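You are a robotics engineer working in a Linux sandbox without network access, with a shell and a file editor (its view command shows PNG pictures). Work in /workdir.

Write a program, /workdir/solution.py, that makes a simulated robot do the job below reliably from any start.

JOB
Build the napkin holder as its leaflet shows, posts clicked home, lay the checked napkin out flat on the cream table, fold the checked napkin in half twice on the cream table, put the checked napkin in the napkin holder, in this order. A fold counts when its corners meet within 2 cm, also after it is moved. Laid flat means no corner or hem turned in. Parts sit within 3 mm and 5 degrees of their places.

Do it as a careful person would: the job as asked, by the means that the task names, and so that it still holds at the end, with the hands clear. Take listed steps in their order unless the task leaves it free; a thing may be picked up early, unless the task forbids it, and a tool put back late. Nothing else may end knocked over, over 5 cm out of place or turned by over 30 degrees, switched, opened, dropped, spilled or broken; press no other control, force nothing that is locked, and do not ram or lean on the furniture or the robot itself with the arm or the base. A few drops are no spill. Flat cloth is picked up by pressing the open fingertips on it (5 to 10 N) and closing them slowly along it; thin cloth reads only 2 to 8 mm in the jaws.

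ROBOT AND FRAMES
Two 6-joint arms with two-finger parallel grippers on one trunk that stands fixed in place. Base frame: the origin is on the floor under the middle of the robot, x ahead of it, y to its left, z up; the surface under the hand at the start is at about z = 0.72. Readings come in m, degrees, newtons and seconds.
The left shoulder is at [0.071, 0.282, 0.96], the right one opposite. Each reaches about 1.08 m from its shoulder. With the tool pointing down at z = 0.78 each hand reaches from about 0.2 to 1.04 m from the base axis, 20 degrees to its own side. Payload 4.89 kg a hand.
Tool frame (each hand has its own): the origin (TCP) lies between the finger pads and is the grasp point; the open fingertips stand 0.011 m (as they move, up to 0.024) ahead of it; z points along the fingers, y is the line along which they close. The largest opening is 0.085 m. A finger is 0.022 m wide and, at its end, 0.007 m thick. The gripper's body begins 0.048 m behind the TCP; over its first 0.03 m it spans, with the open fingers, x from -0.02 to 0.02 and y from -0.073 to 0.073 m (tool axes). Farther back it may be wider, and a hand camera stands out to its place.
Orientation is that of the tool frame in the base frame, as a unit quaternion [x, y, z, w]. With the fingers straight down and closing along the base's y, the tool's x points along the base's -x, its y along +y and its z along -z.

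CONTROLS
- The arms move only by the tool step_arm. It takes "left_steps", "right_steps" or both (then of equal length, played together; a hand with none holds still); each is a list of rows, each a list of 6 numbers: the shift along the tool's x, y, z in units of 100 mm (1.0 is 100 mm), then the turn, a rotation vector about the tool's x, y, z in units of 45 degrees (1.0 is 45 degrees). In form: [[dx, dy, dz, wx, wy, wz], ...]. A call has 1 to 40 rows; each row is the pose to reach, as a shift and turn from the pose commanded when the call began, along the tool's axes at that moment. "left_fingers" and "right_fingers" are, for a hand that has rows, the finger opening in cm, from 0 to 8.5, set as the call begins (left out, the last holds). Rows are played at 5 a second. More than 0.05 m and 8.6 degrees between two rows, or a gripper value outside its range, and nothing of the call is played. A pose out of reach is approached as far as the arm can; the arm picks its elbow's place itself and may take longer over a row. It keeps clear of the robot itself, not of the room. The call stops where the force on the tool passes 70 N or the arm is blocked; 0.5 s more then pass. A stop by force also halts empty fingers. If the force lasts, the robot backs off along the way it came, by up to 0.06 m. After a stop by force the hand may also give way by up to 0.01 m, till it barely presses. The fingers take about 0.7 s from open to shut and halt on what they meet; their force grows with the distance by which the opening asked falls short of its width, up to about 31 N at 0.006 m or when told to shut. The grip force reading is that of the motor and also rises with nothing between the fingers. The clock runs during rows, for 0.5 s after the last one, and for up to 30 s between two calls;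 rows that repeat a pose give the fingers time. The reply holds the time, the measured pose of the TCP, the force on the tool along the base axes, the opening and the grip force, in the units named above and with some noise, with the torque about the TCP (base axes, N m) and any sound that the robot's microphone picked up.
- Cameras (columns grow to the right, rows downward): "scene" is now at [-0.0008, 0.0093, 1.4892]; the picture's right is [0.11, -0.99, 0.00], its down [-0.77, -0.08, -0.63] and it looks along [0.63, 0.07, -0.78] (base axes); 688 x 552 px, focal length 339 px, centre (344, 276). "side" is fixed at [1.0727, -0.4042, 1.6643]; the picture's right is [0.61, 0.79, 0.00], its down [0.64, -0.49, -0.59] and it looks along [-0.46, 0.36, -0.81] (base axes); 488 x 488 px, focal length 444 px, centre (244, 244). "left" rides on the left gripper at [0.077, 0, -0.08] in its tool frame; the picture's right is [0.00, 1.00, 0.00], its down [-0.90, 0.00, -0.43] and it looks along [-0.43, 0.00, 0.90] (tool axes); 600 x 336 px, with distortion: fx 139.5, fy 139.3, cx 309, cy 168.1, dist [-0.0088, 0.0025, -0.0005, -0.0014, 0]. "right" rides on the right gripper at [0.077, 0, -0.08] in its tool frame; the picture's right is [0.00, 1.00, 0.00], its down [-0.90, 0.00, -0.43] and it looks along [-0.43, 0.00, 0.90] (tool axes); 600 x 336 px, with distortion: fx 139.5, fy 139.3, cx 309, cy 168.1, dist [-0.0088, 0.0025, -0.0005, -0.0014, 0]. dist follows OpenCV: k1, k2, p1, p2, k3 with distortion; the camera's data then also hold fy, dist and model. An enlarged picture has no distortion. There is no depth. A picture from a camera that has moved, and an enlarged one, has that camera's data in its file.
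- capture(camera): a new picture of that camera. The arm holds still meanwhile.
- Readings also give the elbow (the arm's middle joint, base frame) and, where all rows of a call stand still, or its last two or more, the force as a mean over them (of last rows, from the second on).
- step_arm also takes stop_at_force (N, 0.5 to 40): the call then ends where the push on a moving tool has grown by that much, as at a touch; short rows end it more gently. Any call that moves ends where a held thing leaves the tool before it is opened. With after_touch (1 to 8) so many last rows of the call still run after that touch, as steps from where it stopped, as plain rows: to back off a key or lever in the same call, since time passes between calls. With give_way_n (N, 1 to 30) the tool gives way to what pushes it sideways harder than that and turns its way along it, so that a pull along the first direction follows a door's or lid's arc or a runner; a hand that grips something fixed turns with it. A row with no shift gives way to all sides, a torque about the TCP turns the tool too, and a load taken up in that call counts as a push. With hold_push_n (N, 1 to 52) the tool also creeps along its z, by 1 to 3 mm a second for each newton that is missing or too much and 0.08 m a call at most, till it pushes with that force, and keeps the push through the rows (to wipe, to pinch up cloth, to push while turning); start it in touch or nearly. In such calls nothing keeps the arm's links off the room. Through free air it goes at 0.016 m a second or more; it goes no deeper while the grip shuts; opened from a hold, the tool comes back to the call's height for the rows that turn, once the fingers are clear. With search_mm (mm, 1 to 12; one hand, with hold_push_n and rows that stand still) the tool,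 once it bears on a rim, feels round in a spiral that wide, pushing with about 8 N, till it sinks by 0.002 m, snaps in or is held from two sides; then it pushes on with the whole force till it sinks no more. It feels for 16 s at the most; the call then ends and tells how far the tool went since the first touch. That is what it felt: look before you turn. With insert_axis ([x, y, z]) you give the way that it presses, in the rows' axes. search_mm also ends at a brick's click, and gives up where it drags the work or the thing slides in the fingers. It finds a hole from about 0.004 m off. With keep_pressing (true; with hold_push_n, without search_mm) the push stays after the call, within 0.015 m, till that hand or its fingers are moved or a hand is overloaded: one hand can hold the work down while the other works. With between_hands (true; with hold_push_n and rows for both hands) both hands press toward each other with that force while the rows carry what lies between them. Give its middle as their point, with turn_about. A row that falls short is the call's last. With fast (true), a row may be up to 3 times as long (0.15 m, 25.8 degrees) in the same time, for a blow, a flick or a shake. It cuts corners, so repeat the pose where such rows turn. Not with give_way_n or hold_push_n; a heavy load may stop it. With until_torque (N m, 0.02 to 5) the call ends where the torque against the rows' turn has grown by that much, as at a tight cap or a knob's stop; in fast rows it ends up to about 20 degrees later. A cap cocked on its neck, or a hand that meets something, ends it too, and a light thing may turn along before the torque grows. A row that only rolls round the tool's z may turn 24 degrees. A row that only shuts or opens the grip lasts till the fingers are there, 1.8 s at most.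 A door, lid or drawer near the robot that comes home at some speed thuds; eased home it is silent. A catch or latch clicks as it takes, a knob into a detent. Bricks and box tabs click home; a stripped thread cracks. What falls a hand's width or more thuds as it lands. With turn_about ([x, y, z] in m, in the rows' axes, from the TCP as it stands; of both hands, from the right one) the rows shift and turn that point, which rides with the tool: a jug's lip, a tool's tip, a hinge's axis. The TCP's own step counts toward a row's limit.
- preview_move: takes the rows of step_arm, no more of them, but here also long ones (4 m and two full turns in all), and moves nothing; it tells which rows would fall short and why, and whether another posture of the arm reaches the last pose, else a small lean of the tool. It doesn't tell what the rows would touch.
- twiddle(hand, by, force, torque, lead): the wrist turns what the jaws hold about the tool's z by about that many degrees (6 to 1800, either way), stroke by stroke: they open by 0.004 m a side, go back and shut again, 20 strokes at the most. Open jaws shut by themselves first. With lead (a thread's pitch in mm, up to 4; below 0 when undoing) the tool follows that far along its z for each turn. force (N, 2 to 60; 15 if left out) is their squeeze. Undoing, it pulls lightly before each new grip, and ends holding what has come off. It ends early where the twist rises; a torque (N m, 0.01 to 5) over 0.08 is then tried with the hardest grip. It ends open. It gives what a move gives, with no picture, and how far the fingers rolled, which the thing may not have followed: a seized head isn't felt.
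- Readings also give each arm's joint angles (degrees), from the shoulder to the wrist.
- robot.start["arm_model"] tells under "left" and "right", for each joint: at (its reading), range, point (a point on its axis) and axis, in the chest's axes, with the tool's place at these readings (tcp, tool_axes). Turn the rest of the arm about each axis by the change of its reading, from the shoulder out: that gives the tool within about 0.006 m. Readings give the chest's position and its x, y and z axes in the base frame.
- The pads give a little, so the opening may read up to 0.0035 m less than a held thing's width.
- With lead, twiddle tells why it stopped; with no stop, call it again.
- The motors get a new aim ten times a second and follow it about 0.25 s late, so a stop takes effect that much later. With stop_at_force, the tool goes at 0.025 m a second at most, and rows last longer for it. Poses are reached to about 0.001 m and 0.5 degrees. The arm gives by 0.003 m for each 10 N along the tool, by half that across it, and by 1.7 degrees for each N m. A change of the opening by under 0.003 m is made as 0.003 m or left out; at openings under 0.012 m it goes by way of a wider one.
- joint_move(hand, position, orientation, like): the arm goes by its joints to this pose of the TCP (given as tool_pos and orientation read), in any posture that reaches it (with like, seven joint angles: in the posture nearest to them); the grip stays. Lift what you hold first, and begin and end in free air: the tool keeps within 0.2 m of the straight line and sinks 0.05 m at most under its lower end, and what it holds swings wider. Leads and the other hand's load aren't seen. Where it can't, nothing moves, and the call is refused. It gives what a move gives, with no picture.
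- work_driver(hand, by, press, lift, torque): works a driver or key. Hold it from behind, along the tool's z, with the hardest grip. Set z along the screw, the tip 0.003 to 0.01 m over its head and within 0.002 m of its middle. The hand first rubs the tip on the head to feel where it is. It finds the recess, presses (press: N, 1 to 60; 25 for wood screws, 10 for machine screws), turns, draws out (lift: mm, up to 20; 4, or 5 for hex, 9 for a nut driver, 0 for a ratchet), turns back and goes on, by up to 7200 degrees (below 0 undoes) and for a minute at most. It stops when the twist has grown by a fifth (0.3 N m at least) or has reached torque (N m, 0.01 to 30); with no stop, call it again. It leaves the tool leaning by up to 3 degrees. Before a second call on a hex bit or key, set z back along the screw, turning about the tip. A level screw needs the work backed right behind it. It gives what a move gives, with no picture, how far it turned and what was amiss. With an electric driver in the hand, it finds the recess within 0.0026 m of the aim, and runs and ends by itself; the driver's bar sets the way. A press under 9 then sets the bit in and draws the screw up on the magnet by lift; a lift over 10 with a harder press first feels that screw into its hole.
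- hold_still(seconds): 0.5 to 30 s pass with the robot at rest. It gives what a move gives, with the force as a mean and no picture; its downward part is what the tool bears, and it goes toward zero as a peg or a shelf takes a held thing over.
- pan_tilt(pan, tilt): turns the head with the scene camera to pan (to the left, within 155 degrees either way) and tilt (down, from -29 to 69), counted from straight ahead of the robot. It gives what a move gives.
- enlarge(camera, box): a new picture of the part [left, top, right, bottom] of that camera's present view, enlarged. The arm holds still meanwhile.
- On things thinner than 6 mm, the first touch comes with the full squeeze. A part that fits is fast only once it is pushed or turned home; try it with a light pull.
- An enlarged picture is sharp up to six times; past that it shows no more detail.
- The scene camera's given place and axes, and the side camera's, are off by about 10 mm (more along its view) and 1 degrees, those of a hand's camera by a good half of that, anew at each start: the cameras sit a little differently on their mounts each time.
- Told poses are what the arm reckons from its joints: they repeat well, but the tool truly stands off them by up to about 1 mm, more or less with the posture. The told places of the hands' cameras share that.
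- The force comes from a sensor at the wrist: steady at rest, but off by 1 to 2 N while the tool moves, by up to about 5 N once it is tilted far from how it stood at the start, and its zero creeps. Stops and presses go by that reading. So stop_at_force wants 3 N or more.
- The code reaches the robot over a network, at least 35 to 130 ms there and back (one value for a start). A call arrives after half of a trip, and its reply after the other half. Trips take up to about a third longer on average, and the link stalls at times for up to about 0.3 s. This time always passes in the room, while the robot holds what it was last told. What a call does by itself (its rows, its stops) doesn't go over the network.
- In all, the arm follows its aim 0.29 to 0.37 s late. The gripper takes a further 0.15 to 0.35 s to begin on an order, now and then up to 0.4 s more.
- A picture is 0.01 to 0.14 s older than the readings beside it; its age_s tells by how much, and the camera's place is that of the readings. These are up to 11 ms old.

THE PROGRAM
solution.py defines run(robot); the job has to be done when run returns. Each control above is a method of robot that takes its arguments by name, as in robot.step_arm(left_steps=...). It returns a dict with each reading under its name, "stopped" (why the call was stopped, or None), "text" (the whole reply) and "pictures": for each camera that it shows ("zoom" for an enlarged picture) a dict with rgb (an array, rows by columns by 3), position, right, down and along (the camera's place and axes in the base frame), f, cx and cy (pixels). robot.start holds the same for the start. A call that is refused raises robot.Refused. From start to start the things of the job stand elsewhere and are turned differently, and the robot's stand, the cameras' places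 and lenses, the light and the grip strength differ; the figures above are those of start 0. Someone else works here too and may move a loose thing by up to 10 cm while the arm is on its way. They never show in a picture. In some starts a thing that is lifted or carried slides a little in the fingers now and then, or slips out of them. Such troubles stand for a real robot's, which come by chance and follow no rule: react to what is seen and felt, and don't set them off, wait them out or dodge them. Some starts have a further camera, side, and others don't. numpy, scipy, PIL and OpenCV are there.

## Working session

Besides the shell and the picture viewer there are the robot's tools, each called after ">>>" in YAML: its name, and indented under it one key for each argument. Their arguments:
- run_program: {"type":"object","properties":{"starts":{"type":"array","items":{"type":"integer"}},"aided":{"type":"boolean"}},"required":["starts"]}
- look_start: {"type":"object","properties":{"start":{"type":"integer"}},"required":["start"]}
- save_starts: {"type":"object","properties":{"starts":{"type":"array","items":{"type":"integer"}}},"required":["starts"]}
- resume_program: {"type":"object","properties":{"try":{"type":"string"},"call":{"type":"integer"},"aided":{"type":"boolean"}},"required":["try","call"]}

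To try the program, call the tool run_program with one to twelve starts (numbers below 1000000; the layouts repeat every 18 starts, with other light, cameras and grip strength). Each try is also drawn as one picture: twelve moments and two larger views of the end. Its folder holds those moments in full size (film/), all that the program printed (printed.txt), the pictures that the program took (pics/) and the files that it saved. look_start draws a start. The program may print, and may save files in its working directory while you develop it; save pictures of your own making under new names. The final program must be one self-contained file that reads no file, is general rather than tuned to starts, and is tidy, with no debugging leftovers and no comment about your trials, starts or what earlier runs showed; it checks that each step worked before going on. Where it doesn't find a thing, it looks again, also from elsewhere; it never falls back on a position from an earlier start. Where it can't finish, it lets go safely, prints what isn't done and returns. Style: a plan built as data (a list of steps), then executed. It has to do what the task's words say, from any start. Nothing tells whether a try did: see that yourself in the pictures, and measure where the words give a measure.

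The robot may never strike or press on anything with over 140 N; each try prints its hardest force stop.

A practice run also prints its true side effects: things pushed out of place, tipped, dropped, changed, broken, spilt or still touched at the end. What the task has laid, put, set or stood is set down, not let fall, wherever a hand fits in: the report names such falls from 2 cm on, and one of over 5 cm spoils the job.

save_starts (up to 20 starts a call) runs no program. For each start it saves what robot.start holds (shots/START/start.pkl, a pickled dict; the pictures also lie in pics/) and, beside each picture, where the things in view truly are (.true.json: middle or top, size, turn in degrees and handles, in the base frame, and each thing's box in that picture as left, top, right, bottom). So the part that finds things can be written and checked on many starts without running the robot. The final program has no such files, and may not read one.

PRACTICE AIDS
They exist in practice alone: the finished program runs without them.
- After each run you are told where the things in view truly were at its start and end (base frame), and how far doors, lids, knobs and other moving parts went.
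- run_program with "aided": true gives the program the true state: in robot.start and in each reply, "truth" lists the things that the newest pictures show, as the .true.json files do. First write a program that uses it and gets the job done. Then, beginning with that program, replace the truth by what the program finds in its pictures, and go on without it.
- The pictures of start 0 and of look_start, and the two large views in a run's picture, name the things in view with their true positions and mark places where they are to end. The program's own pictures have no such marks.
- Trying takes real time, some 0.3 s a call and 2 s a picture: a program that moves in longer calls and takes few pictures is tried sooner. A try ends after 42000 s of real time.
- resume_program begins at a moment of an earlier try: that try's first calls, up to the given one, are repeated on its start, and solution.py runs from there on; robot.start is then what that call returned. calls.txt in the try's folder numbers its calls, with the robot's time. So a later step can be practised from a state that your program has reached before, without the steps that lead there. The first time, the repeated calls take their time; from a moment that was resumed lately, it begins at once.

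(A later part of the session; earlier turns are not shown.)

```bash
cd /workdir && sed -n 1,400p src/cloth.py | head -c 29000
```

```text
# ---------------------------------------------------------------- a place for the napkin

AHEAD, LEFT = vec(1, 0, 0), vec(0, 1, 0)
SIDES = {"left": 1, "right": -1}


def look_down(bench, middle, distance, half=None):
    """A picture from as straight above the place as either hand's camera can get."""
    options, blocks = [], bench.blocks()
    for hand, yaw, lean in itertools.product(HANDS, (0, 90, -90, 170, -170), range(0, 60, 10)):
        root = bench.rig.arms[hand].root
        axes = turn(direction(heading(middle - root) - 90), lean) @ facing(yaw)
        tool = bench.eyes[hand].aim(middle, distance, axes, 0.07)
        if bench.room(hand, tool, 0.085, blocks) > 0.02:
            options.append((lean + abs(yaw) / 40 + 3 * norm(middle - root), hand, tool))
    if not options:
        raise Trouble("no camera gets over that place")
    _, hand, tool = min(options, key=lambda option: option[0])
    bench.take_over(hand)
    bench.travel(hand, tool, fingers=0.085)
    return bench.eyes[hand].look(None if half is None else area(middle, half, 0))


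def map_table(bench):
    """A plan of the table, and which of its cells are bare or bear only the holder or the napkin."""
    plan = Plan(bench.holder[:3, 3], 0.9, 0.01)
    free = on_holder(bench, plan.grid(), 0.03)
    for y in (-0.35, 0, 0.4):
        view = look_down(bench, at_height(bench.holder[:3, 3] + LEFT * y, TABLE), 0.5)
        maps = colour_maps(view)
        free |= plan.draw(view, maps["table"]) > 0.5
        free |= ndimage.binary_dilation(plan.draw(view, maps["napkin"]) > 0.5, iterations=3)
        dbg(view, 'map')
    return plan, ndimage.binary_closing(free, iterations=2) & (inside(bench.table, plan.grid()) > 0)


def on_holder(bench, points, margin):
    return np.abs(apply(np.linalg.inv(bench.holder), points)[..., :2]).max(-1) < SLAB.half[0] + margin


def strain(bench, spot):
    """How awkward it is for the arms to work on a napkin that is spread out about the spot."""
    total = 0.0
    for hand, side in SIDES.items():
        near, far = (norm(at_height(spot + vec(x, side * SIDE / 2, 0) - bench.rig.arms[hand].root, 0))
                     for x in (-SIDE / 2, SIDE / 2))
        total += (max(0, far - 0.8) / 0.1) ** 2 + (max(0, 0.42 - near) / 0.07) ** 2
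    return total + (max(0, 0.52 - spot[0]) / 0.06) ** 2 + (max(0, abs(spot[1]) - 0.12) / 0.1) ** 2


def make_room(bench):
    """Choose a free spot for the napkin that both hands reach, and slide the holder to the right of it."""
    bench.heap = None
    check_holder(bench)
    plan, free = map_table(bench)
    places, holder = plan.grid(), bench.holder[:3, 3]
    behind = places[~free & (inside(bench.table, places) > 0.04) & (places[..., 0] > bench.back)]
    bench.back_end = behind[:, 1].max(initial=-2.0) + 0.03

    def clear(middle, half):
        low, high = (np.rint(plan.cells(middle + side * vec(*half, 0))).astype(int) for side in (-1, 1))
        return min(low) >= 0 and free[low[0]:high[0] + 1, low[1]:high[1] + 1].mean() > 0.995

    runs = [run for run in np.arange(0, 0.6, 0.01) if clear(holder - LEFT * (run + 0.15), (0.1, 0.03))]
    run = 0.01 * sum(np.isclose(runs, 0.01 * np.arange(len(runs))))
    spots = [spot for spot in places[free] if holder[1] - run < spot[1] - 0.36 and clear(spot, (0.17, 0.21))]
    if not spots:
        raise Trouble("there is no room on the table for the napkin")

    def cost(spot):
        shift = max(0, holder[1] - spot[1] + 0.41)
        return strain(bench, spot) + shift + 40 * max(0, shift - run) + 2 * (not clear(spot, (0.18, 0.24)))

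    bench.spot = min(spots, key=cost)
    shift = min(run, holder[1] - bench.spot[1] + 0.41)
    note('room', bench.spot, 'run', run, 'shift', shift, 'back', bench.back, bench.back_end, 'holder', holder)
    dbg_map(free)
    if shift > 0.02:
        pull_holder(bench, RIGHT_SLAT, -LEFT * shift)


def handy(bench, leeway):
    """The place, within the leeway of the spot, where something smaller than the whole napkin is best reached."""
    return bench.spot + AHEAD * np.clip(min(0.63, bench.back - 0.1) - bench.spot[0], -leeway, leeway)


def see_napkin(bench):
    """The napkin's outline on the table; where it is not all in view, the camera follows it or searches."""
    places = [bench.spot + LEFT * y for y in (0, 0.3, -0.3, -0.6)]
    middle, distance = bench.napkin if bench.napkin is not None else places[1], 0.46

    def allowed(points):
        hidden = (points[..., 0] > bench.back + 0.01) & (points[..., 1] < bench.back_end - 0.03)
        return (inside(bench.table, points) > -0.02) & ~on_holder(bench, points, 0.005) & ~hidden

    for _ in range(6):
        view = look_down(bench, middle, distance, 0.55 * distance)
        napkin, whole = trace(view, middle, allowed)
        dbg_cloth(bench, view, napkin, whole)
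        if whole and norm(napkin.middle - middle) < 0.12:
            bench.napkin = at_height(napkin.middle, TABLE)
            return napkin
        if napkin is None and not places:
            break
        middle = places.pop(0) if napkin is None else at_height(napkin.middle, TABLE)
        distance = min(distance + 0.04, 0.56)
    raise Trouble("the napkin does not show on the table")


# ---------------------------------------------------------------- hands on cloth

def touching(point, axes, opening=0.0):
    """The tool pose whose fingertips stand over the point, with their lowest edge at its height."""
    drop = 0.011 * abs(axes[2, 0]) + (opening / 2 + 0.007) * abs(axes[2, 1])
    return pose(point + UP * drop - axes[:, 2] * tip_reach(opening), axes)


def fingertips(bench, hand):
    return apply(bench.rig.tool(hand), UP * tip_reach(bench.rig.opening(hand)))


def reaching(bench, hand, point, axes, opening=0.0):
    """Like touching, with the tool swung out of these axes as little as the arm needs."""
    arm = bench.rig.arms[hand]
    pivot = direction(heading(point - arm.root) - 90)
    tools = [touching(point, turn(pivot, swing) @ axes, opening) for swing in (0, 10, -10, 20, -20, 30, 40, 50, 60)]
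    return next((tool for tool in tools if arm.margin(tool) > 9), max(tools, key=arm.margin))


def contacts(bench, hand, point, across, yaw, opening):
    """The poses, cheapest first with their cost, that put both fingertips on the table about the point, to close
    along `across`; `yaw` is the turn of the hand that is preferred."""
    found, arm, blocks = [], bench.rig.arms[hand], bench.blocks()[1:]
    for side, tilt in itertools.product((90, -90), (0, 15, -15, 28, -28, 40, -40)):
        axes = facing(heading(across) + side, tilt)
        tool = touching(at_height(point - axes[:, 0] * 0.011 * np.sign(tilt), TABLE), axes, opening)
        if min(bench.room(hand, shifted(tool, shift), 0.06, blocks) for shift in (across * 0.03, -across * 0.03, UP * 0.1)) > 0:
            found.append((abs(tilt) / 20 + (abs(arm.yaw(tool) - yaw) / 100) ** 2 + max(0, 12 - arm.margin(tool)) / 8, tool))
    return sorted(found, key=lambda contact: contact[0])


def apart(bench, tools):
    """The least distance between the two hands and arms in these poses."""
    balls = []
    for hand, tool in tools.items():
        own, joints = hand_balls(0.06), bench.rig.arms[hand].solve(tool)[1]
        links = np.linspace(joints[:-1], joints[1:], 5).reshape(-1, 3)
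        balls.append(np.r_[np.c_[apply(tool, own[:, :3]), own[:, 3]], np.c_[links, np.full(len(links), 0.065)]])
    first, second = balls[0][:, None], balls[1]
    return (np.linalg.norm((first - second)[..., :3], axis=2) - (first + second)[..., 3]).min()


def both_contacts(bench, points, acrosses, opening):
    """The cheapest pair of contacts for the two hands, with their cameras outside, as (cost, tools)."""
    turned = heading(points[0] - points[1]) - 90
    options = [contacts(bench, hand, point, across, turned - 90 * SIDES[hand], opening)[:4]
               for hand, point, across in zip(HANDS, points, acrosses)]
    for left, right in sorted(itertools.product(*options), key=lambda pair: pair[0][0] + pair[1][0]):
        tools = dict(zip(HANDS, (left[1], right[1])))
        if all(apart(bench, {hand: shifted(tools[hand], -across * drag) for hand, across in zip(HANDS, acrosses)}) > 0.012
               for drag in (0, opening / 2)):
            return left[0] + right[0], tools
    return np.inf, None


def hover(bench, tools, opening):
    """Bring one hand or both to 0.1 m over these poses."""
    rig = bench.rig
    if len(tools) == 1:
        bench.take_over(*tools)
    else:
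        across = unit(at_height((tools["left"] - tools["right"])[:3, 3], 0))
        for hand in sorted(HANDS, key=lambda hand: abs(rig.place(hand)[1])):
            waiting = apply(tools[hand], UP * TIP) + across * 0.08 * SIDES[hand] + UP * 0.14
            bench.travel(hand, reaching(bench, hand, waiting, tools[hand][:3, :3]), fingers=opening)
    for hand, tool in tools.items():
        bench.travel(hand, shifted(tool, UP * 0.1), fingers=opening)


def check_unmoved(bench, hand, napkin):
    """Make sure, from close by, that the napkin still lies as it was seen."""
    view, rim = bench.eyes[hand].look(napkin.rim), napkin.rim[::5]
    rim = rim[np.linalg.norm(rim - fingertips(bench, hand), axis=1) < 0.22]
    inward = np.array([unit(napkin.middle - point) for point in rim])
    within, beyond = blueness(view, rim + inward * 0.016), blueness(view, rim - inward * 0.016)
    wrong = np.sum(within < 0.1) + np.sum(beyond > 0.35)
    note('unmoved', wrong, np.isfinite(within).sum())
    if wrong > 0.2 * np.isfinite(within).sum():
        raise Trouble("the napkin is no longer where it was")


def press_on(bench, tools):
    """Lower the fingertips from above these poses till they press on the cloth."""
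    rig = bench.rig
    rig.follow({hand: [shifted(tool, UP * 0.025)] for hand, tool in tools.items()}, speed=0.12)
    rig.follow({hand: [shifted(tool, UP * 0.002)] for hand, tool in tools.items()}, speed=0.025, stop_at_force=6)
    rig.stay(list(tools), 4, hold_push_n=PUSH)


def holding(bench, hand):
    return 0.0007 < bench.rig.opening(hand) < 0.02


def pinch(bench, tools, drags):
    """Pinch the cloth up; while it shuts, each hand moves by its drag."""
    rig = bench.rig
    press_on(bench, tools)
    longest = max(norm(drag) for drag in drags.values())
    rig.follow({hand: [shifted(rig.tool(hand), drags[hand])] for hand in tools}, speed=max(longest / 4, 0.001),
               rest=1, fingers=0.008, hold_push_n=PUSH)
    rig.stay(list(tools), 3, fingers=0)
    note('pinch', [rig.opening(hand) for hand in tools])
    if not all(holding(bench, hand) for hand in tools):
        release(bench, list(tools), 0.06, UP * 0.012, UP * 0.1)
        raise Trouble("the fingers did not catch the cloth")


def release(bench, hands, opening, *shifts):
    """Open the fingers and draw them off the cloth."""
    rig = bench.rig
    rig.stay(hands, 5, fingers=opening)
    rig.follow({hand: [shifted(rig.tool(hand), shift) for shift in shifts] for hand in hands}, speed=0.1)


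def carry(bench, stops, speed):
    """Move the cloth through the stops, each a tool pose by hand."""
    reply = bench.rig.follow({hand: [stop[hand] for stop in stops] for hand in stops[0]}, speed=speed)
    if reply["stopped"] or not all(holding(bench, hand) for hand in stops[0]):
        raise Trouble("the cloth has slipped from the fingers")
    if any(norm(bench.rig.place(hand) - tool[:3, 3]) > 0.012 for hand, tool in stops[-1].items()):
        raise Trouble("the hands did not get there with the cloth")


def leaning(way, degrees):
    """The turn that swings the fingertips back against that way."""
    return turn(direction(heading(way) + 90), degrees)


def abreast(bench, middle, half, bearing, axes, opening=0.0):
    """Poses for hands that hold the cloth at `half` from the middle, on a line of that bearing; `axes` is by hand."""
    flare = (len(axes) - 1) * max(0, 0.095 - half) * 330
    return {hand: reaching(bench, hand, middle + direction(bearing) * half * SIDES[hand],
                           leaning(direction(bearing), flare * SIDES[hand]) @ axes[hand], opening) for hand in axes}


def held_line(bench, hands):
    """The middle, on the table, of what the hands hold, half their distance and the bearing of the line between."""
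    first, last = (at_height(fingertips(bench, hand), TABLE) for hand in (hands[0], hands[-1]))
    return (first + last) / 2, norm(first - last) / 2, heading(first - last)


def put_cloth_down(bench):
    """Lay whatever cloth the hands still hold on the free spot, and let go."""
    rig = bench.rig
    hands = [hand for hand in HANDS if holding(bench, hand)]
    if not hands:
        return
    for hand in set(HANDS) - set(hands):
        rig.nudge(hand, UP * 0.08)
        bench.park(hand)
    middle, half, bearing = held_line(bench, hands)
    axes, height = {hand: facing(rig.arms[hand].yaw(rig.tool(hand))) for hand in hands}, 0.42
    stops = [abreast(bench, place, half, bearing, axes, 0.06) for place in
             (middle + UP * height, bench.spot + vec(-0.12, 0, height), bench.spot + vec(0.08, 0, 0.025))]
    for stop in stops:
        rig.follow({hand: [stop[hand]] for hand in hands}, speed=0.15)
    release(bench, hands, 0.06, UP * 0.12)
    bench.napkin, bench.trail, bench.folds = bench.spot, -AHEAD, 0


# ---------------------------------------------------------------- laying the napkin out flat

BITE = 0.055
PUSH = 6


def bites(bench, napkin, inset):
    """Where the fingers could pinch a tip of the outline, as (merit, tip, middle of the fingers, way out)."""
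    found = []
    for (tip, out, sharpness), skew in itertools.product(napkin.tips(), (0, 30, -30)):
        point = tip - out * inset
        out = turn(UP, skew) @ out
        point = point - out * BITE / 2
        while inside(bench.table, point + out * BITE / 2) < 0.012 and norm(point - tip) < 0.1:
            point = point - out * 0.005
        if napkin.depth(point - out * (BITE / 2 + 0.005))[0] > 0.004:
            trailing = 0 if bench.trail is None else ramp((tip - napkin.middle) @ bench.trail, -0.1, 0.2)
            found.append((sharpness + trailing + 2 * norm(tip - napkin.middle) - abs(skew) / 150, tip, point, out))
    return sorted(found, key=lambda bite: -bite[0])


def best_pair(bench, napkin, choices):
    """The two bites that most look like the ends of one hem, as (merit, tools, ways out)."""
    pairs, best, hemness = [], (-np.inf, None, None), {}
    for left, right in itertools.permutations(choices[:18], 2):
        chord, key = left[1] - right[1], (*left[1], *right[1])
        if abs(heading(chord) - 90) < 70 and 0.13 < norm(chord) < SIDE + 0.025:
            hemness[key] = hemness.get(key) or napkin.hemness(left[1], right[1])
            pairs.append((left[0] + right[0] + 1.5 * hemness[key] + 3 * norm(chord), left, right))
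    for merit, left, right in sorted(pairs, key=lambda pair: -pair[0]):
        if merit > best[0]:
            cost, tools = both_contacts(bench, (left[2], right[2]), (left[3], right[3]), BITE)
            best = max(best, (merit - 0.15 * cost, tools, dict(zip(HANDS, (left[3], right[3])))), key=lambda b: b[0])
    return best


def spread_with_one_hand(bench, choices):
    """Hang the napkin from one tip, which untangles it, and draw it out across the table."""
    options = [(0.3 * cost - merit, hand, tool, out) for merit, _, point, out in choices[:3] for hand in HANDS
               for cost, tool in contacts(bench, hand, point, out, 0, BITE)[:1]]
    if not options:
        raise Trouble("no hand reaches the napkin")
    _, hand, tool, out = min(options, key=lambda option: option[0])
    dbg_plan('one', {hand: tool})
    hover(bench, {hand: tool}, BITE)
    pinch(bench, {hand: tool}, {hand: -out * BITE / 2})
    way, start = -LEFT * SIDES[hand], held_line(bench, [hand])[0]
    middle = handy(bench, 0.04)
    axes = facing(bench.rig.arms[hand].yaw(tool))
    carry(bench, [{hand: reaching(bench, hand, start + UP * z, axes)} for z in (0.15, 0.3, 0.46)], 0.15)
    carry(bench, [{hand: reaching(bench, hand, middle + way * s + UP * z, facing(0), 0.06)}
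                  for s, z in ((-0.23, 0.46), (-0.23, 0.39), (0.16, 0.04), (0.2, 0.018))], 0.15)
    release(bench, [hand], 0.06, UP * 0.12)
    bench.napkin, bench.trail = middle, -way


def spread_with_both_hands(bench, tools, outs):
    """Hang the napkin taut between the hands and draw it onto the table, away from the robot."""
    rig, spot = bench.rig, bench.spot
    dbg_plan('two', tools)
    hover(bench, tools, BITE)
    pinch(bench, tools, {hand: -outs[hand] * BITE / 2 for hand in HANDS})
    start, half, bearing = held_line(bench, HANDS)
    yaws = {hand: rig.arms[hand].yaw(tools[hand]) for hand in HANDS}
    end = spot + AHEAD * 0.105
    hang = vec(max(end[0] - 0.4, 0.22), end[1], TABLE)
    above = vec(max(hang[0], spot[0] - 0.1), end[1], TABLE)

    def lifted(share, z):
        axes = {hand: facing(yaw + share * (-90 * SIDES[hand] - yaw)) for hand, yaw in yaws.items()}
        return abreast(bench, start + share * (above - start) + UP * z, half, bearing + share * (90 - bearing), axes)

    carry(bench, [lifted(0, 0.06), lifted(0.3, 0.2), lifted(0.65, 0.33), lifted(1, 0.41)], 0.15)
    rig.follow({hand: [shifted(rig.tool(hand), LEFT * side * max(0.17 - half, 0.01))] for hand, side in SIDES.items()},
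               speed=0.025, stop_at_force=3)
    half = max(half, held_line(bench, HANDS)[1] - 0.004)
    note('span', round(2 * half, 3))
    way = ((0, 0.41, 90), (0, 0.32, 90), (0.25, 0.25, 85), (0.5, 0.175, 75), (0.7, 0.115, 65), (0.9, 0.05, 55), (1, 0.008, 45))
    carry(bench, [abreast(bench, hang + share * (end - hang) + UP * z, half, 90,
                          {hand: facing(-yaw * side) for hand, side in SIDES.items()}, 0.06 * share) for share, z, yaw in way], 0.15)
    release(bench, HANDS, 0.06, UP * 0.12)
    bench.napkin, bench.trail = spot, -AHEAD


def spread(bench, napkin, first):
    """Take the napkin up by its tips and lay it out anew; it takes deeper bites where the fingers miss."""
    choices = bites(bench, napkin, 0.02 if first else 0.013)
    _, tools, outs = (0, None, None) if first else best_pair(bench, napkin, choices)
    if tools is None:
        spread_with_one_hand(bench, choices)
    else:
        spread_with_both_hands(bench, tools, outs)


def sweep(bench, napkin, gap, point, out):
    """Smooth the cloth out to the point: one fingertip holds it down while the other strokes outward."""
    rig, narrow, wide = bench.rig, 0.014, 0.084
    point = point + (napkin.corners.mean(0) - point - out * (out @ (napkin.corners.mean(0) - point))) * 0.06
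    farthest = np.clip(2 * gap + 0.012, 0.068, 0.17)
    for back in np.linspace(farthest, 0.068, 1 + int(np.ceil((farthest - 0.075) / 0.05))):
        start = point - out * (back - narrow / 2)
        options = [(cost + 2 * (rig.place(hand)[2] > TABLE + 0.2), hand, tool) for hand in HANDS
                   for cost, tool in contacts(bench, hand, start + out * 0.02, out, rig.arms[hand].yaw(rig.tool(hand)), narrow)[:1]]
        if not options:
            return
        _, hand, tool = min(options, key=lambda option: option[0])
        tool = shifted(tool, -out * 0.02)
        dbg_plan('sweep', {hand: tool})
        bench.take_over(hand)
        bench.travel(hand, shifted(tool, UP * 0.06), fingers=narrow)
        press_on(bench, {hand: tool})
        rig.nudge(hand, out * (wide - narrow) / 2, speed=0.015, fingers=wide, hold_push_n=6)
        rig.nudge(hand, UP * 0.06, speed=0.12)


def smooth(bench, napkin):
    """Sweep out what is turned in on top, for as long as that helps; the corners are always swept."""
    swept = False
    for _ in range(4):
        if not napkin.roughly_square or napkin.flat and swept:
            break
        gaps, chosen = napkin.gaps(), []
        for gap in sorted(gaps, key=lambda gap: -gap[0]):
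            if gap[0] > 0.009 and all(norm(gap[1] - other[1]) > 0.1 for other in chosen):
                chosen.append(gap)
        if not swept:
            chosen += [gap for gap in gaps[:4] if all(norm(gap[1] - other[1]) > 0.02 for other in chosen)]
        for gap in sorted(chosen, key=lambda gap: gap[1][1] < napkin.middle[1]):
```

```bash
cd /workdir && cat src/e26.py | head -60
```

```text
def shots(bench, tag, hands=HANDS, box=(195, 90, 425, 280)):
    for h in hands:
        pic = bench.rig.call('enlarge', camera=h, box=list(box))['pictures']['zoom']
        cv2.imwrite(f's{bench.rig.n:03d}{h[0]}_{tag}.png', pic['rgb'][:, 60:-60, ::-1])
def tight(bench, hands, **k):
    for _ in range(3):
        if all(bench.rig.state[h + '_gripper_force'] > 12 for h in hands): break
        bench.rig.stay(hands, 2, **k)
    note('tight', [(bench.rig.opening(h), bench.rig.state[h + '_gripper_force']) for h in hands])
def named(corners):
    "near left, far left, far right, near right"
    c = corners - corners.mean(0); return [at_height(corners[np.argmax(c @ vec(x, y, 0))], TABLE) for x, y in ((-1, 1), (1, 1), (1, -1), (-1, -1))]
def true_corners(bench):
    c = np.array(truth(bench.rig, 'checked napkin')[0]['own_corners']); note('true', (c - (0, 0, TABLE)).round(4).tolist()); return c
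SHALLOW = ((-0.17, 0.18, 0), (-0.16, 0.15, 0), (-0.065, 0.112, 0), (0.02, 0.028, 20), (0.05, 0.008, 35))
def fold1(bench, napkin, middle, short=0.010):
    rig = bench.rig; hands = list(HANDS); way = -AHEAD
    A, B, C, D = named(napkin.corners)
    ends = [(A + B) / 2 + unit(B - A) * short / 2, (D + C) / 2 + unit(C - D) * short / 2]; inward = unit(ends[1] - ends[0]) * 0.03
    tools = both_contacts(bench, (ends[0] + inward, ends[1] - inward), [unit(B - A), unit(C - D)], FOLD_BITE)[1]
    dbg_plan('fold', tools)
    hover(bench, tools, FOLD_BITE)
    pinch(bench, tools, {hand: np.zeros(3) for hand in hands}); tight(bench, hands)
    start, half, bearing = held_line(bench, hands)
    axes = {h: facing(-90 * SIDES[h]) for h in hands}
    carry(bench, [abreast(bench, start + UP * 0.19, half, bearing, axes)], 0.12)
    rig.follow({h: [shifted(rig.tool(h), direction(bearing) * side * 0.012)] for h, side in SIDES.items()}, speed=0.02, stop_at_force=3)
    note('span', half, held_line(bench, hands)[1]); half = max(half, held_line(bench, hands)[1] - 0.003)
    carry(bench, [abreast(bench, middle + way * s + UP * z, half, 90, {h: leaning(way, lean) @ axes[h] for h in hands}) for s, z, lean in ((-0.17, 0.19, 0),) + SHALLOW], 0.1)
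    release(bench, hands, 0.02, way * 0.035 + UP * 0.02, way * 0.05 + UP * 0.1)
    bench.napkin = middle
    return see_napkin(bench)
def adjust(bench, tops, shifts):
    rig = bench.rig
    tools = {h: touching(at_height(tops[h], TABLE + 0.003) + vec(-0.04, -0.045 * SIDES[h], 0), facing(0), 0.03) for h in HANDS}
    hover(bench, tools, 0.03)
    rig.follow({hand: [shifted(tool, UP * 0.02)] for hand, tool in tools.items()}, speed=0.12)
    rig.follow({hand: [shifted(tool, UP * 0.002)] for hand, tool in tools.items()}, speed=0.025, stop_at_force=4)
    rig.stay(HANDS, 4, hold_push_n=3)
    rig.follow({h: [shifted(rig.tool(h), at_height(shifts[h], 0))] for h in HANDS}, speed=0.015, hold_push_n=3, rest=1)
    rig.follow({h: [shifted(rig.tool(h), UP * 0.08)] for h in HANDS}, speed=0.1)
    return see_napkin(bench)
def fold2(bench, corners, pivot=10, lean=30):
    rig = bench.rig; p = Turnover(corners, pivot, np.sign(np.cross(corners[1] - corners[0], corners[3] - corners[0])[2]), lean)
    a, t = p.holder, p.tracer
    hover(bench, {a: p.pinch}, 0.044)
    pinch(bench, {a: p.pinch}, {a: p.drag}); tight(bench, [a])
    rig.move(a, p.lifted, speed=0.05)
    bench.travel(t, shifted(p.entry[0], UP * 0.08 - p.way * 0.04), fingers=GAPE)
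    rig.move(t, shifted(p.entry[0], UP * 0.012), p.entry[0], speed=0.06, stop_at_force=6)
    rig.move(t, p.entry[1], speed=0.04, stop_at_force=8)
    shots(bench, 'under', [t]); true_corners(bench)
    rig.follow({t: p.trace, a: [p.lowered]}, speed=0.04)
    shots(bench, 'traced', [t]); true_corners(bench)
    for o in (0.06, 0.04, 0.02):
        rig.move(t, shifted(jaw_pose(p.jaw, o), UP * 0.002), speed=0.05, fingers=o)
    rig.stay(t, 3, fingers=0); tight(bench, [t])
    shots(bench, 'shut', [t]); note('in tool', (apply(np.linalg.inv(rig.tool(t)), true_corners(bench)) * 1000).round().tolist())
    stops = [{h: p.turns[h][k] for h in HANDS} for k in range(18)]
    carry(bench, stops[:8], 0.12); snap(rig, 'scene', sum(corners) / 4 + UP * 0.06, 0.2, 'up')
```

```bash
cd /workdir && cat mock.py; sed -n 60,102p src/e26.py; sed -n 400,440p src/cloth.py
```

```text
"""offline kinematic mock of the cloth stage, for all layouts"""
import sys,os,pickle,time,traceback
sys.path.insert(0,'/workdir'); import lib
os.chdir('/workdir/tmp/mock')
g=lib.load('core','eye','fit','find','outline','bench','build','cloth','dev','main'); globals().update(g)
BASES={0:(.67,.046),1:(.79,.045),2:(.84,.045),3:(.69,.045),4:(.59,-.355),5:(.74,-.005),6:(.64,-.105),7:(.44,-.105),8:(.69,-.055),9:(.49,.145),10:(.84,-.305),11:(.84,-.205),13:(.89,.045),14:(.59,-.455),15:(.84,-.055),16:(.54,-.005)}
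class Robot:
    class Refused(Exception): pass
    def __init__(s,n):
        s.start=pickle.load(open(f'/workdir/shots/{n}/start.pkl','rb')); s.base=vec(*BASES[n],TABLE); s.holder=s.base.copy()
        s.T={h:pose(s.start[h+'_tool_pos'],Rotation.from_quat(s.start[h+'_orientation']).as_matrix()) for h in HANDS}; s.o={h:.085 for h in HANDS}; s.t=0
        s.mount={h:np.linalg.inv(s.T[h])@camera_frame(s.start['pictures'][h]) for h in HANDS}
        s.cloth=(s.base+(0,.4,0),20,.17,.13,0); s.bad=[]; s.minapart=1
    def reply(s,**k):
        r=dict(t=s.t,text='',stopped=None,**k)
        for h in HANDS: r.update({h+'_tool_pos':s.T[h][:3,3].copy(),h+'_orientation':Rotation.from_matrix(s.T[h][:3,:3]).as_quat(),h+'_opening':s.o[h],h+'_ft_force':[0,0,0],h+'_gripper_force':0})
        return r
    def step_arm(s,**k):
        T0={h:s.T[h].copy() for h in HANDS}; n=max(len(k.get(h+'_steps',[])) for h in HANDS)
        for i in range(n):
            for h in HANDS:
                if h+'_steps' not in k: continue
                r=np.array(k[h+'_steps'][i]); T=T0[h]@pose(r[:3]/10,rotation(r[3:]*np.pi/4)); d,a=gap_between(s.T[h],T)
                if d>.05 or a>8.6: s.bad.append(('row',h,round(d,3),round(a,1)))
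                s.T[h]=T; m=s.bench.rig.arms[h].margin(T)
                if m<2: s.bad.append((s.stage,h,T[:3,3].round(2).tolist(),round(m)))
                else:
                    b=hand_balls(round(s.o[h],3)).copy(); b[:,:3]=apply(T,b[:,:3]); rr=room_around(b,s.bench.blocks()[1:])
                    if rr<0.002: s.bad.append((s.stage,h,'room',T[:3,3].round(2).tolist(),round(rr,3)))
            if all(s.bench.rig.arms[h].solve(s.T[h]) is not None for h in HANDS):
                a=apart(s.bench,s.T)
                if a<0.005: s.bad.append((s.stage,'apart',round(a,3)))
            if k.get('stop_at_force')==3 and 'left_steps' in k and norm((s.T['left']-s.T['right'])[:3,3])>.235: break
        for h in HANDS:
            if h+'_fingers' in k: s.o[h]=max(k[h+'_fingers']/100,.002)
        s.t+=n/5+.6
        return s.reply()
    def enlarge(s,camera,box):
        C=s.T[camera]@s.mount[camera]; l,t,r,b=box; z=min(600/(r-l),332/(b-t)); f=139.5*z; cx=300-((l+r)/2-309)*z; cy=166-((t+b)/2-168)*z
        u,v=np.meshgrid(np.arange(600)+.5,np.arange(332)+.5); d=np.dstack([(u-cx)/f,(v-cy)/f,np.ones_like(u)])@C[:3,:3].T
        P=C[:3,3]+d*((TABLE-C[2,3])/np.minimum(d[...,2],-1e-3))[...,None]; Q=P-s.base
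        im=np.zeros((332,600,3))+(90,60,30); im[(Q[...,0]>-.245)&(Q[...,0]<.435)&(Q[...,1]<.66)]=(220,200,170)
        im[(Q[...,0]>.15)&(Q[...,1]<.05)&(Q[...,1]>-.4)]=(200,200,205); im[(abs(Q[...,1]+.72)<.13)&(abs(Q[...,0])<.1)]=(200,60,50)
        im[np.abs(P-s.bench.holder[:3,3])[...,:2].max(-1)<.127]=(80,75,72)
        c,yaw,a,b,cut=s.cloth; L=(P-c)@turn(UP,yaw); m=(abs(L[...,0])<a/2)&(abs(L[...,1])<b/2)&(L[...,0]+L[...,1]<(a+b)/2-cut)
        im[m]=(70,110,170); im[m&((abs(wrap(L[...,0],.082))<.003)|(abs(wrap(L[...,1],.082))<.003))]=(205,200,215)
        return s.reply(pictures={'zoom':dict(rgb=im.astype(np.uint8),position=C[:3,3],right=C[:3,0],down=C[:3,1],along=C[:3,2],f=f,cx=cx,cy=cy)})
def test(n):
    r=Robot(n); b=r.bench=Bench(r); B=r.base; open('log.txt','w')
    b.holder=pose(B+UP*.012); b.fitted={s:(POST if s[0]=='post' else SLAT) for s in SEATS}; b.back=B[0]+.147
    b.table=np.array([B+vec(x,y,0) for x,y in((-.245,-.9),(.32,-.9),(.32,.66),(-.245,.66))]); b.napkin=r.cloth[0]
    for e in b.eyes.values(): e.white=np.log(vec(232,212,182))-np.log(vec(232,212,182)).mean()
    g['check_holder']=lambda *a:None
    def pull(bench,seat,shift): bench.holder=shifted(bench.holder,shift)
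    g['pull_holder']=pull
    def after(name,f):
        o=ORIG.setdefault(name,g[name])
        def w(*a):
            r.stage=name; x=o(*a); f(*a); r.stage='after '+name; return x
        g[name]=w
    def one(*a): r.cloth=(b.napkin,35,.26,.24,0)
    def two(*a): r.cloth=(b.spot,2,.326,.326,.05)
    def sw(*a): r.cloth=r.cloth[:4]+(0,)
    def fo(bench,nap,tools,mid,way): r.cloth=(mid,0,.164,.326 if len(tools)==2 else .164,0)
    def sc(*a): r.cloth=(at_height(b.holder[:3,3],TABLE),0,.16,.16,0)
    for k,f in dict(spread_with_one_hand=one,spread_with_both_hands=two,sweep=sw,fold=fo,scoop=sc).items(): after(k,f)
    r.stage='start'; t=time.time()
    try:
        for h in HANDS: b.park(h)
        for step in PLAN[9:]: step.action(b)
        res='ok'
    except Trouble as e: res=f'{step.name}: {e}'
    seen={}
    for x in r.bad: seen.setdefault(x[:3] if x[2]=='room' else x[:2],x)
    print(n,BASES[n],res,'spot',None if b.spot is None else b.spot[:2].round(2),'holder y',round(b.holder[1,3],2),'t',round(r.t),'cpu',round(time.time()-t),len(r.bad),list(seen.values())[:5],flush=True)
ORIG={}
for n in map(int,sys.argv[1:]) if sys.argv[1:] else BASES: test(n)
    carry(bench, stops[:8], 0.12); snap(rig, 'scene', sum(corners) / 4 + UP * 0.06, 0.2, 'up')
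    carry(bench, stops[8:], 0.12)
    shots(bench, 'down'); note('in tool', (apply(np.linalg.inv(rig.tool(t)), true_corners(bench)) * 1000).round().tolist())
    low = {h: rig.tool(h)[:3, 1] * -np.sign(rig.tool(h)[2, 1]) for h in HANDS}
    rig.follow({h: [shifted(rig.tool(h), -low[h] * 0.004)] for h in HANDS}, fingers=0.022, rest=4)
    back = {h: -unit(at_height(rig.tool(h)[:3, 2], 0)) for h in HANDS}
    rig.follow({h: [shifted(rig.tool(h), back[h] * 0.045 + UP * 0.003), shifted(rig.tool(h), back[h] * 0.07 + UP * 0.1)] for h in HANDS}, speed=0.06)
    bench.napkin = sum(corners) / 4 + p.way * 0.083
    return see_napkin(bench)
def stow(bench, napkin):
    rig = bench.rig
    out = scoop(bench, napkin); tight(bench, ['right']); shots(bench, 'scooped', ['right']); spread_note(bench)
    def stops(origin, way, steps):
        return [{"right": reaching(bench, "right", origin + way * s + UP * z, leaning(way, lean) @ facing(heading(way) + 90))} for s, z, lean in steps]
    start = held_line(bench, ["right"])[0]
    carry(bench, stops(start, out, ((-0.01, 0.06, 40), (-0.07, 0.15, 20), (-0.09, 0.19, 10))), 0.1)
    snap(rig, 'scene', start + UP * 0.1, 0.2, 'hang'); spread_note(bench)
    way, H = -bench.holder[:3, 1], at_height(bench.holder[:3, 3], TABLE)
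    carry(bench, stops(H, way, ((-0.17, 0.19, 10), (-0.12, 0.13, 25), (-0.06, 0.075, 40), (-0.02, 0.04, 40))), 0.1)
    snap(rig, 'scene', H, 0.22, 'over'); spread_note(bench)
    carry(bench, stops(H, way, ((0.03, 0.022, 32), (0.066, 0.019, 20))), 0.05)
    shots(bench, 'in', ['right']); spread_note(bench)
    release(bench, ["right"], 0.02, way * 0.018 + UP * 0.04, way * 0.018 + UP * 0.12)
    see_into_holder(bench); true_corners(bench)
def spread_note(bench):
    c = true_corners(bench); note('d', [round(1000 * norm(c[i] - c[j])) for i, j in ((0, 1), (1, 2), (2, 3), (3, 0), (0, 2), (1, 3))])
def run(robot):
    bench = revive(robot, '032_start28', 74)
    pull_holder(bench, RIGHT_SLAT, -LEFT * 0.35)
    napkin = see_napkin(bench); c = true_corners(bench)
    order = [int(np.argmin(np.linalg.norm(c - p, axis=1))) for p in named(c)]
    napkin = fold1(bench, napkin, vec(0.705, -0.15, TABLE))
    A, B, C, D = true_corners(bench)[order]
    middle, long, short = napkin.box(); middle = at_height(middle, TABLE)
    w, f = long * np.sign(long[1]) / 2, short * np.sign(short[0]) / 2
    def rim(p, d):
        s = np.arange(0, 0.2, 0.001); return p + d * s[np.argmax(napkin.depth(p + np.outer(s, d)) < 0)]
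    def corner(i, j):
        p = middle + w * i * 0.8 + f * j * 0.6
        return rim(p, unit(w) * i) + rim(p, unit(f) * j) - p
    corners = [corner(-1, -1), corner(1, -1), corner(1, 1), corner(-1, 1)]; note('corners', np.array(corners).round(4).tolist())
    napkin = fold2(bench, corners); true_corners(bench)
    stow(bench, napkin)
        for gap in sorted(chosen, key=lambda gap: gap[1][1] < napkin.middle[1]):
            sweep(bench, napkin, *gap)
        before, napkin, swept = napkin, see_napkin(bench), True
        if napkin.share < before.share + 0.004 and not before.flat:
            break
    return napkin


def lay_flat(bench):
    """Spread and smooth the napkin, round by round, till its whole square shows."""
    bench.folds, napkin = 0, see_napkin(bench)
    for _ in range(12):
        napkin = smooth(bench, napkin)
        if napkin.flat and inside(bench.table, napkin.rim).min() > 0 and fold_line(bench, napkin) is not None:
            return
        try:
            spread(bench, napkin, bench.trail is None)
        except Trouble as trouble:
            note('TROUBLE', trouble)
            put_cloth_down(bench)
        napkin = see_napkin(bench)
    raise Trouble("the napkin does not come flat")


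# ---------------------------------------------------------------- folding it and putting it away

FOLD_BITE = 0.06


def fold_line(bench, napkin):
    """Poses for the two hands near the ends of the napkin's middle line, or None."""
    corners = napkin.corners
    k = int(np.argmax((corners + np.roll(corners, -1, 0))[:, 1]))
    hems = [(corners[(k + i) % 4], corners[(k + i + 1) % 4]) for i in (0, 2)]
    ends = [(first + second) / 2 for first, second in hems]
    inward = unit(ends[1] - ends[0]) * 0.03
    return both_contacts(bench, (ends[0] + inward, ends[1] - inward), [unit(b - a) for a, b in hems], FOLD_BITE)[1]


def fold(bench, napkin, tools, middle, way):
    """Pinch up the napkin's middle line, so that its halves hang together, and lay it down that way about `middle`."""
```

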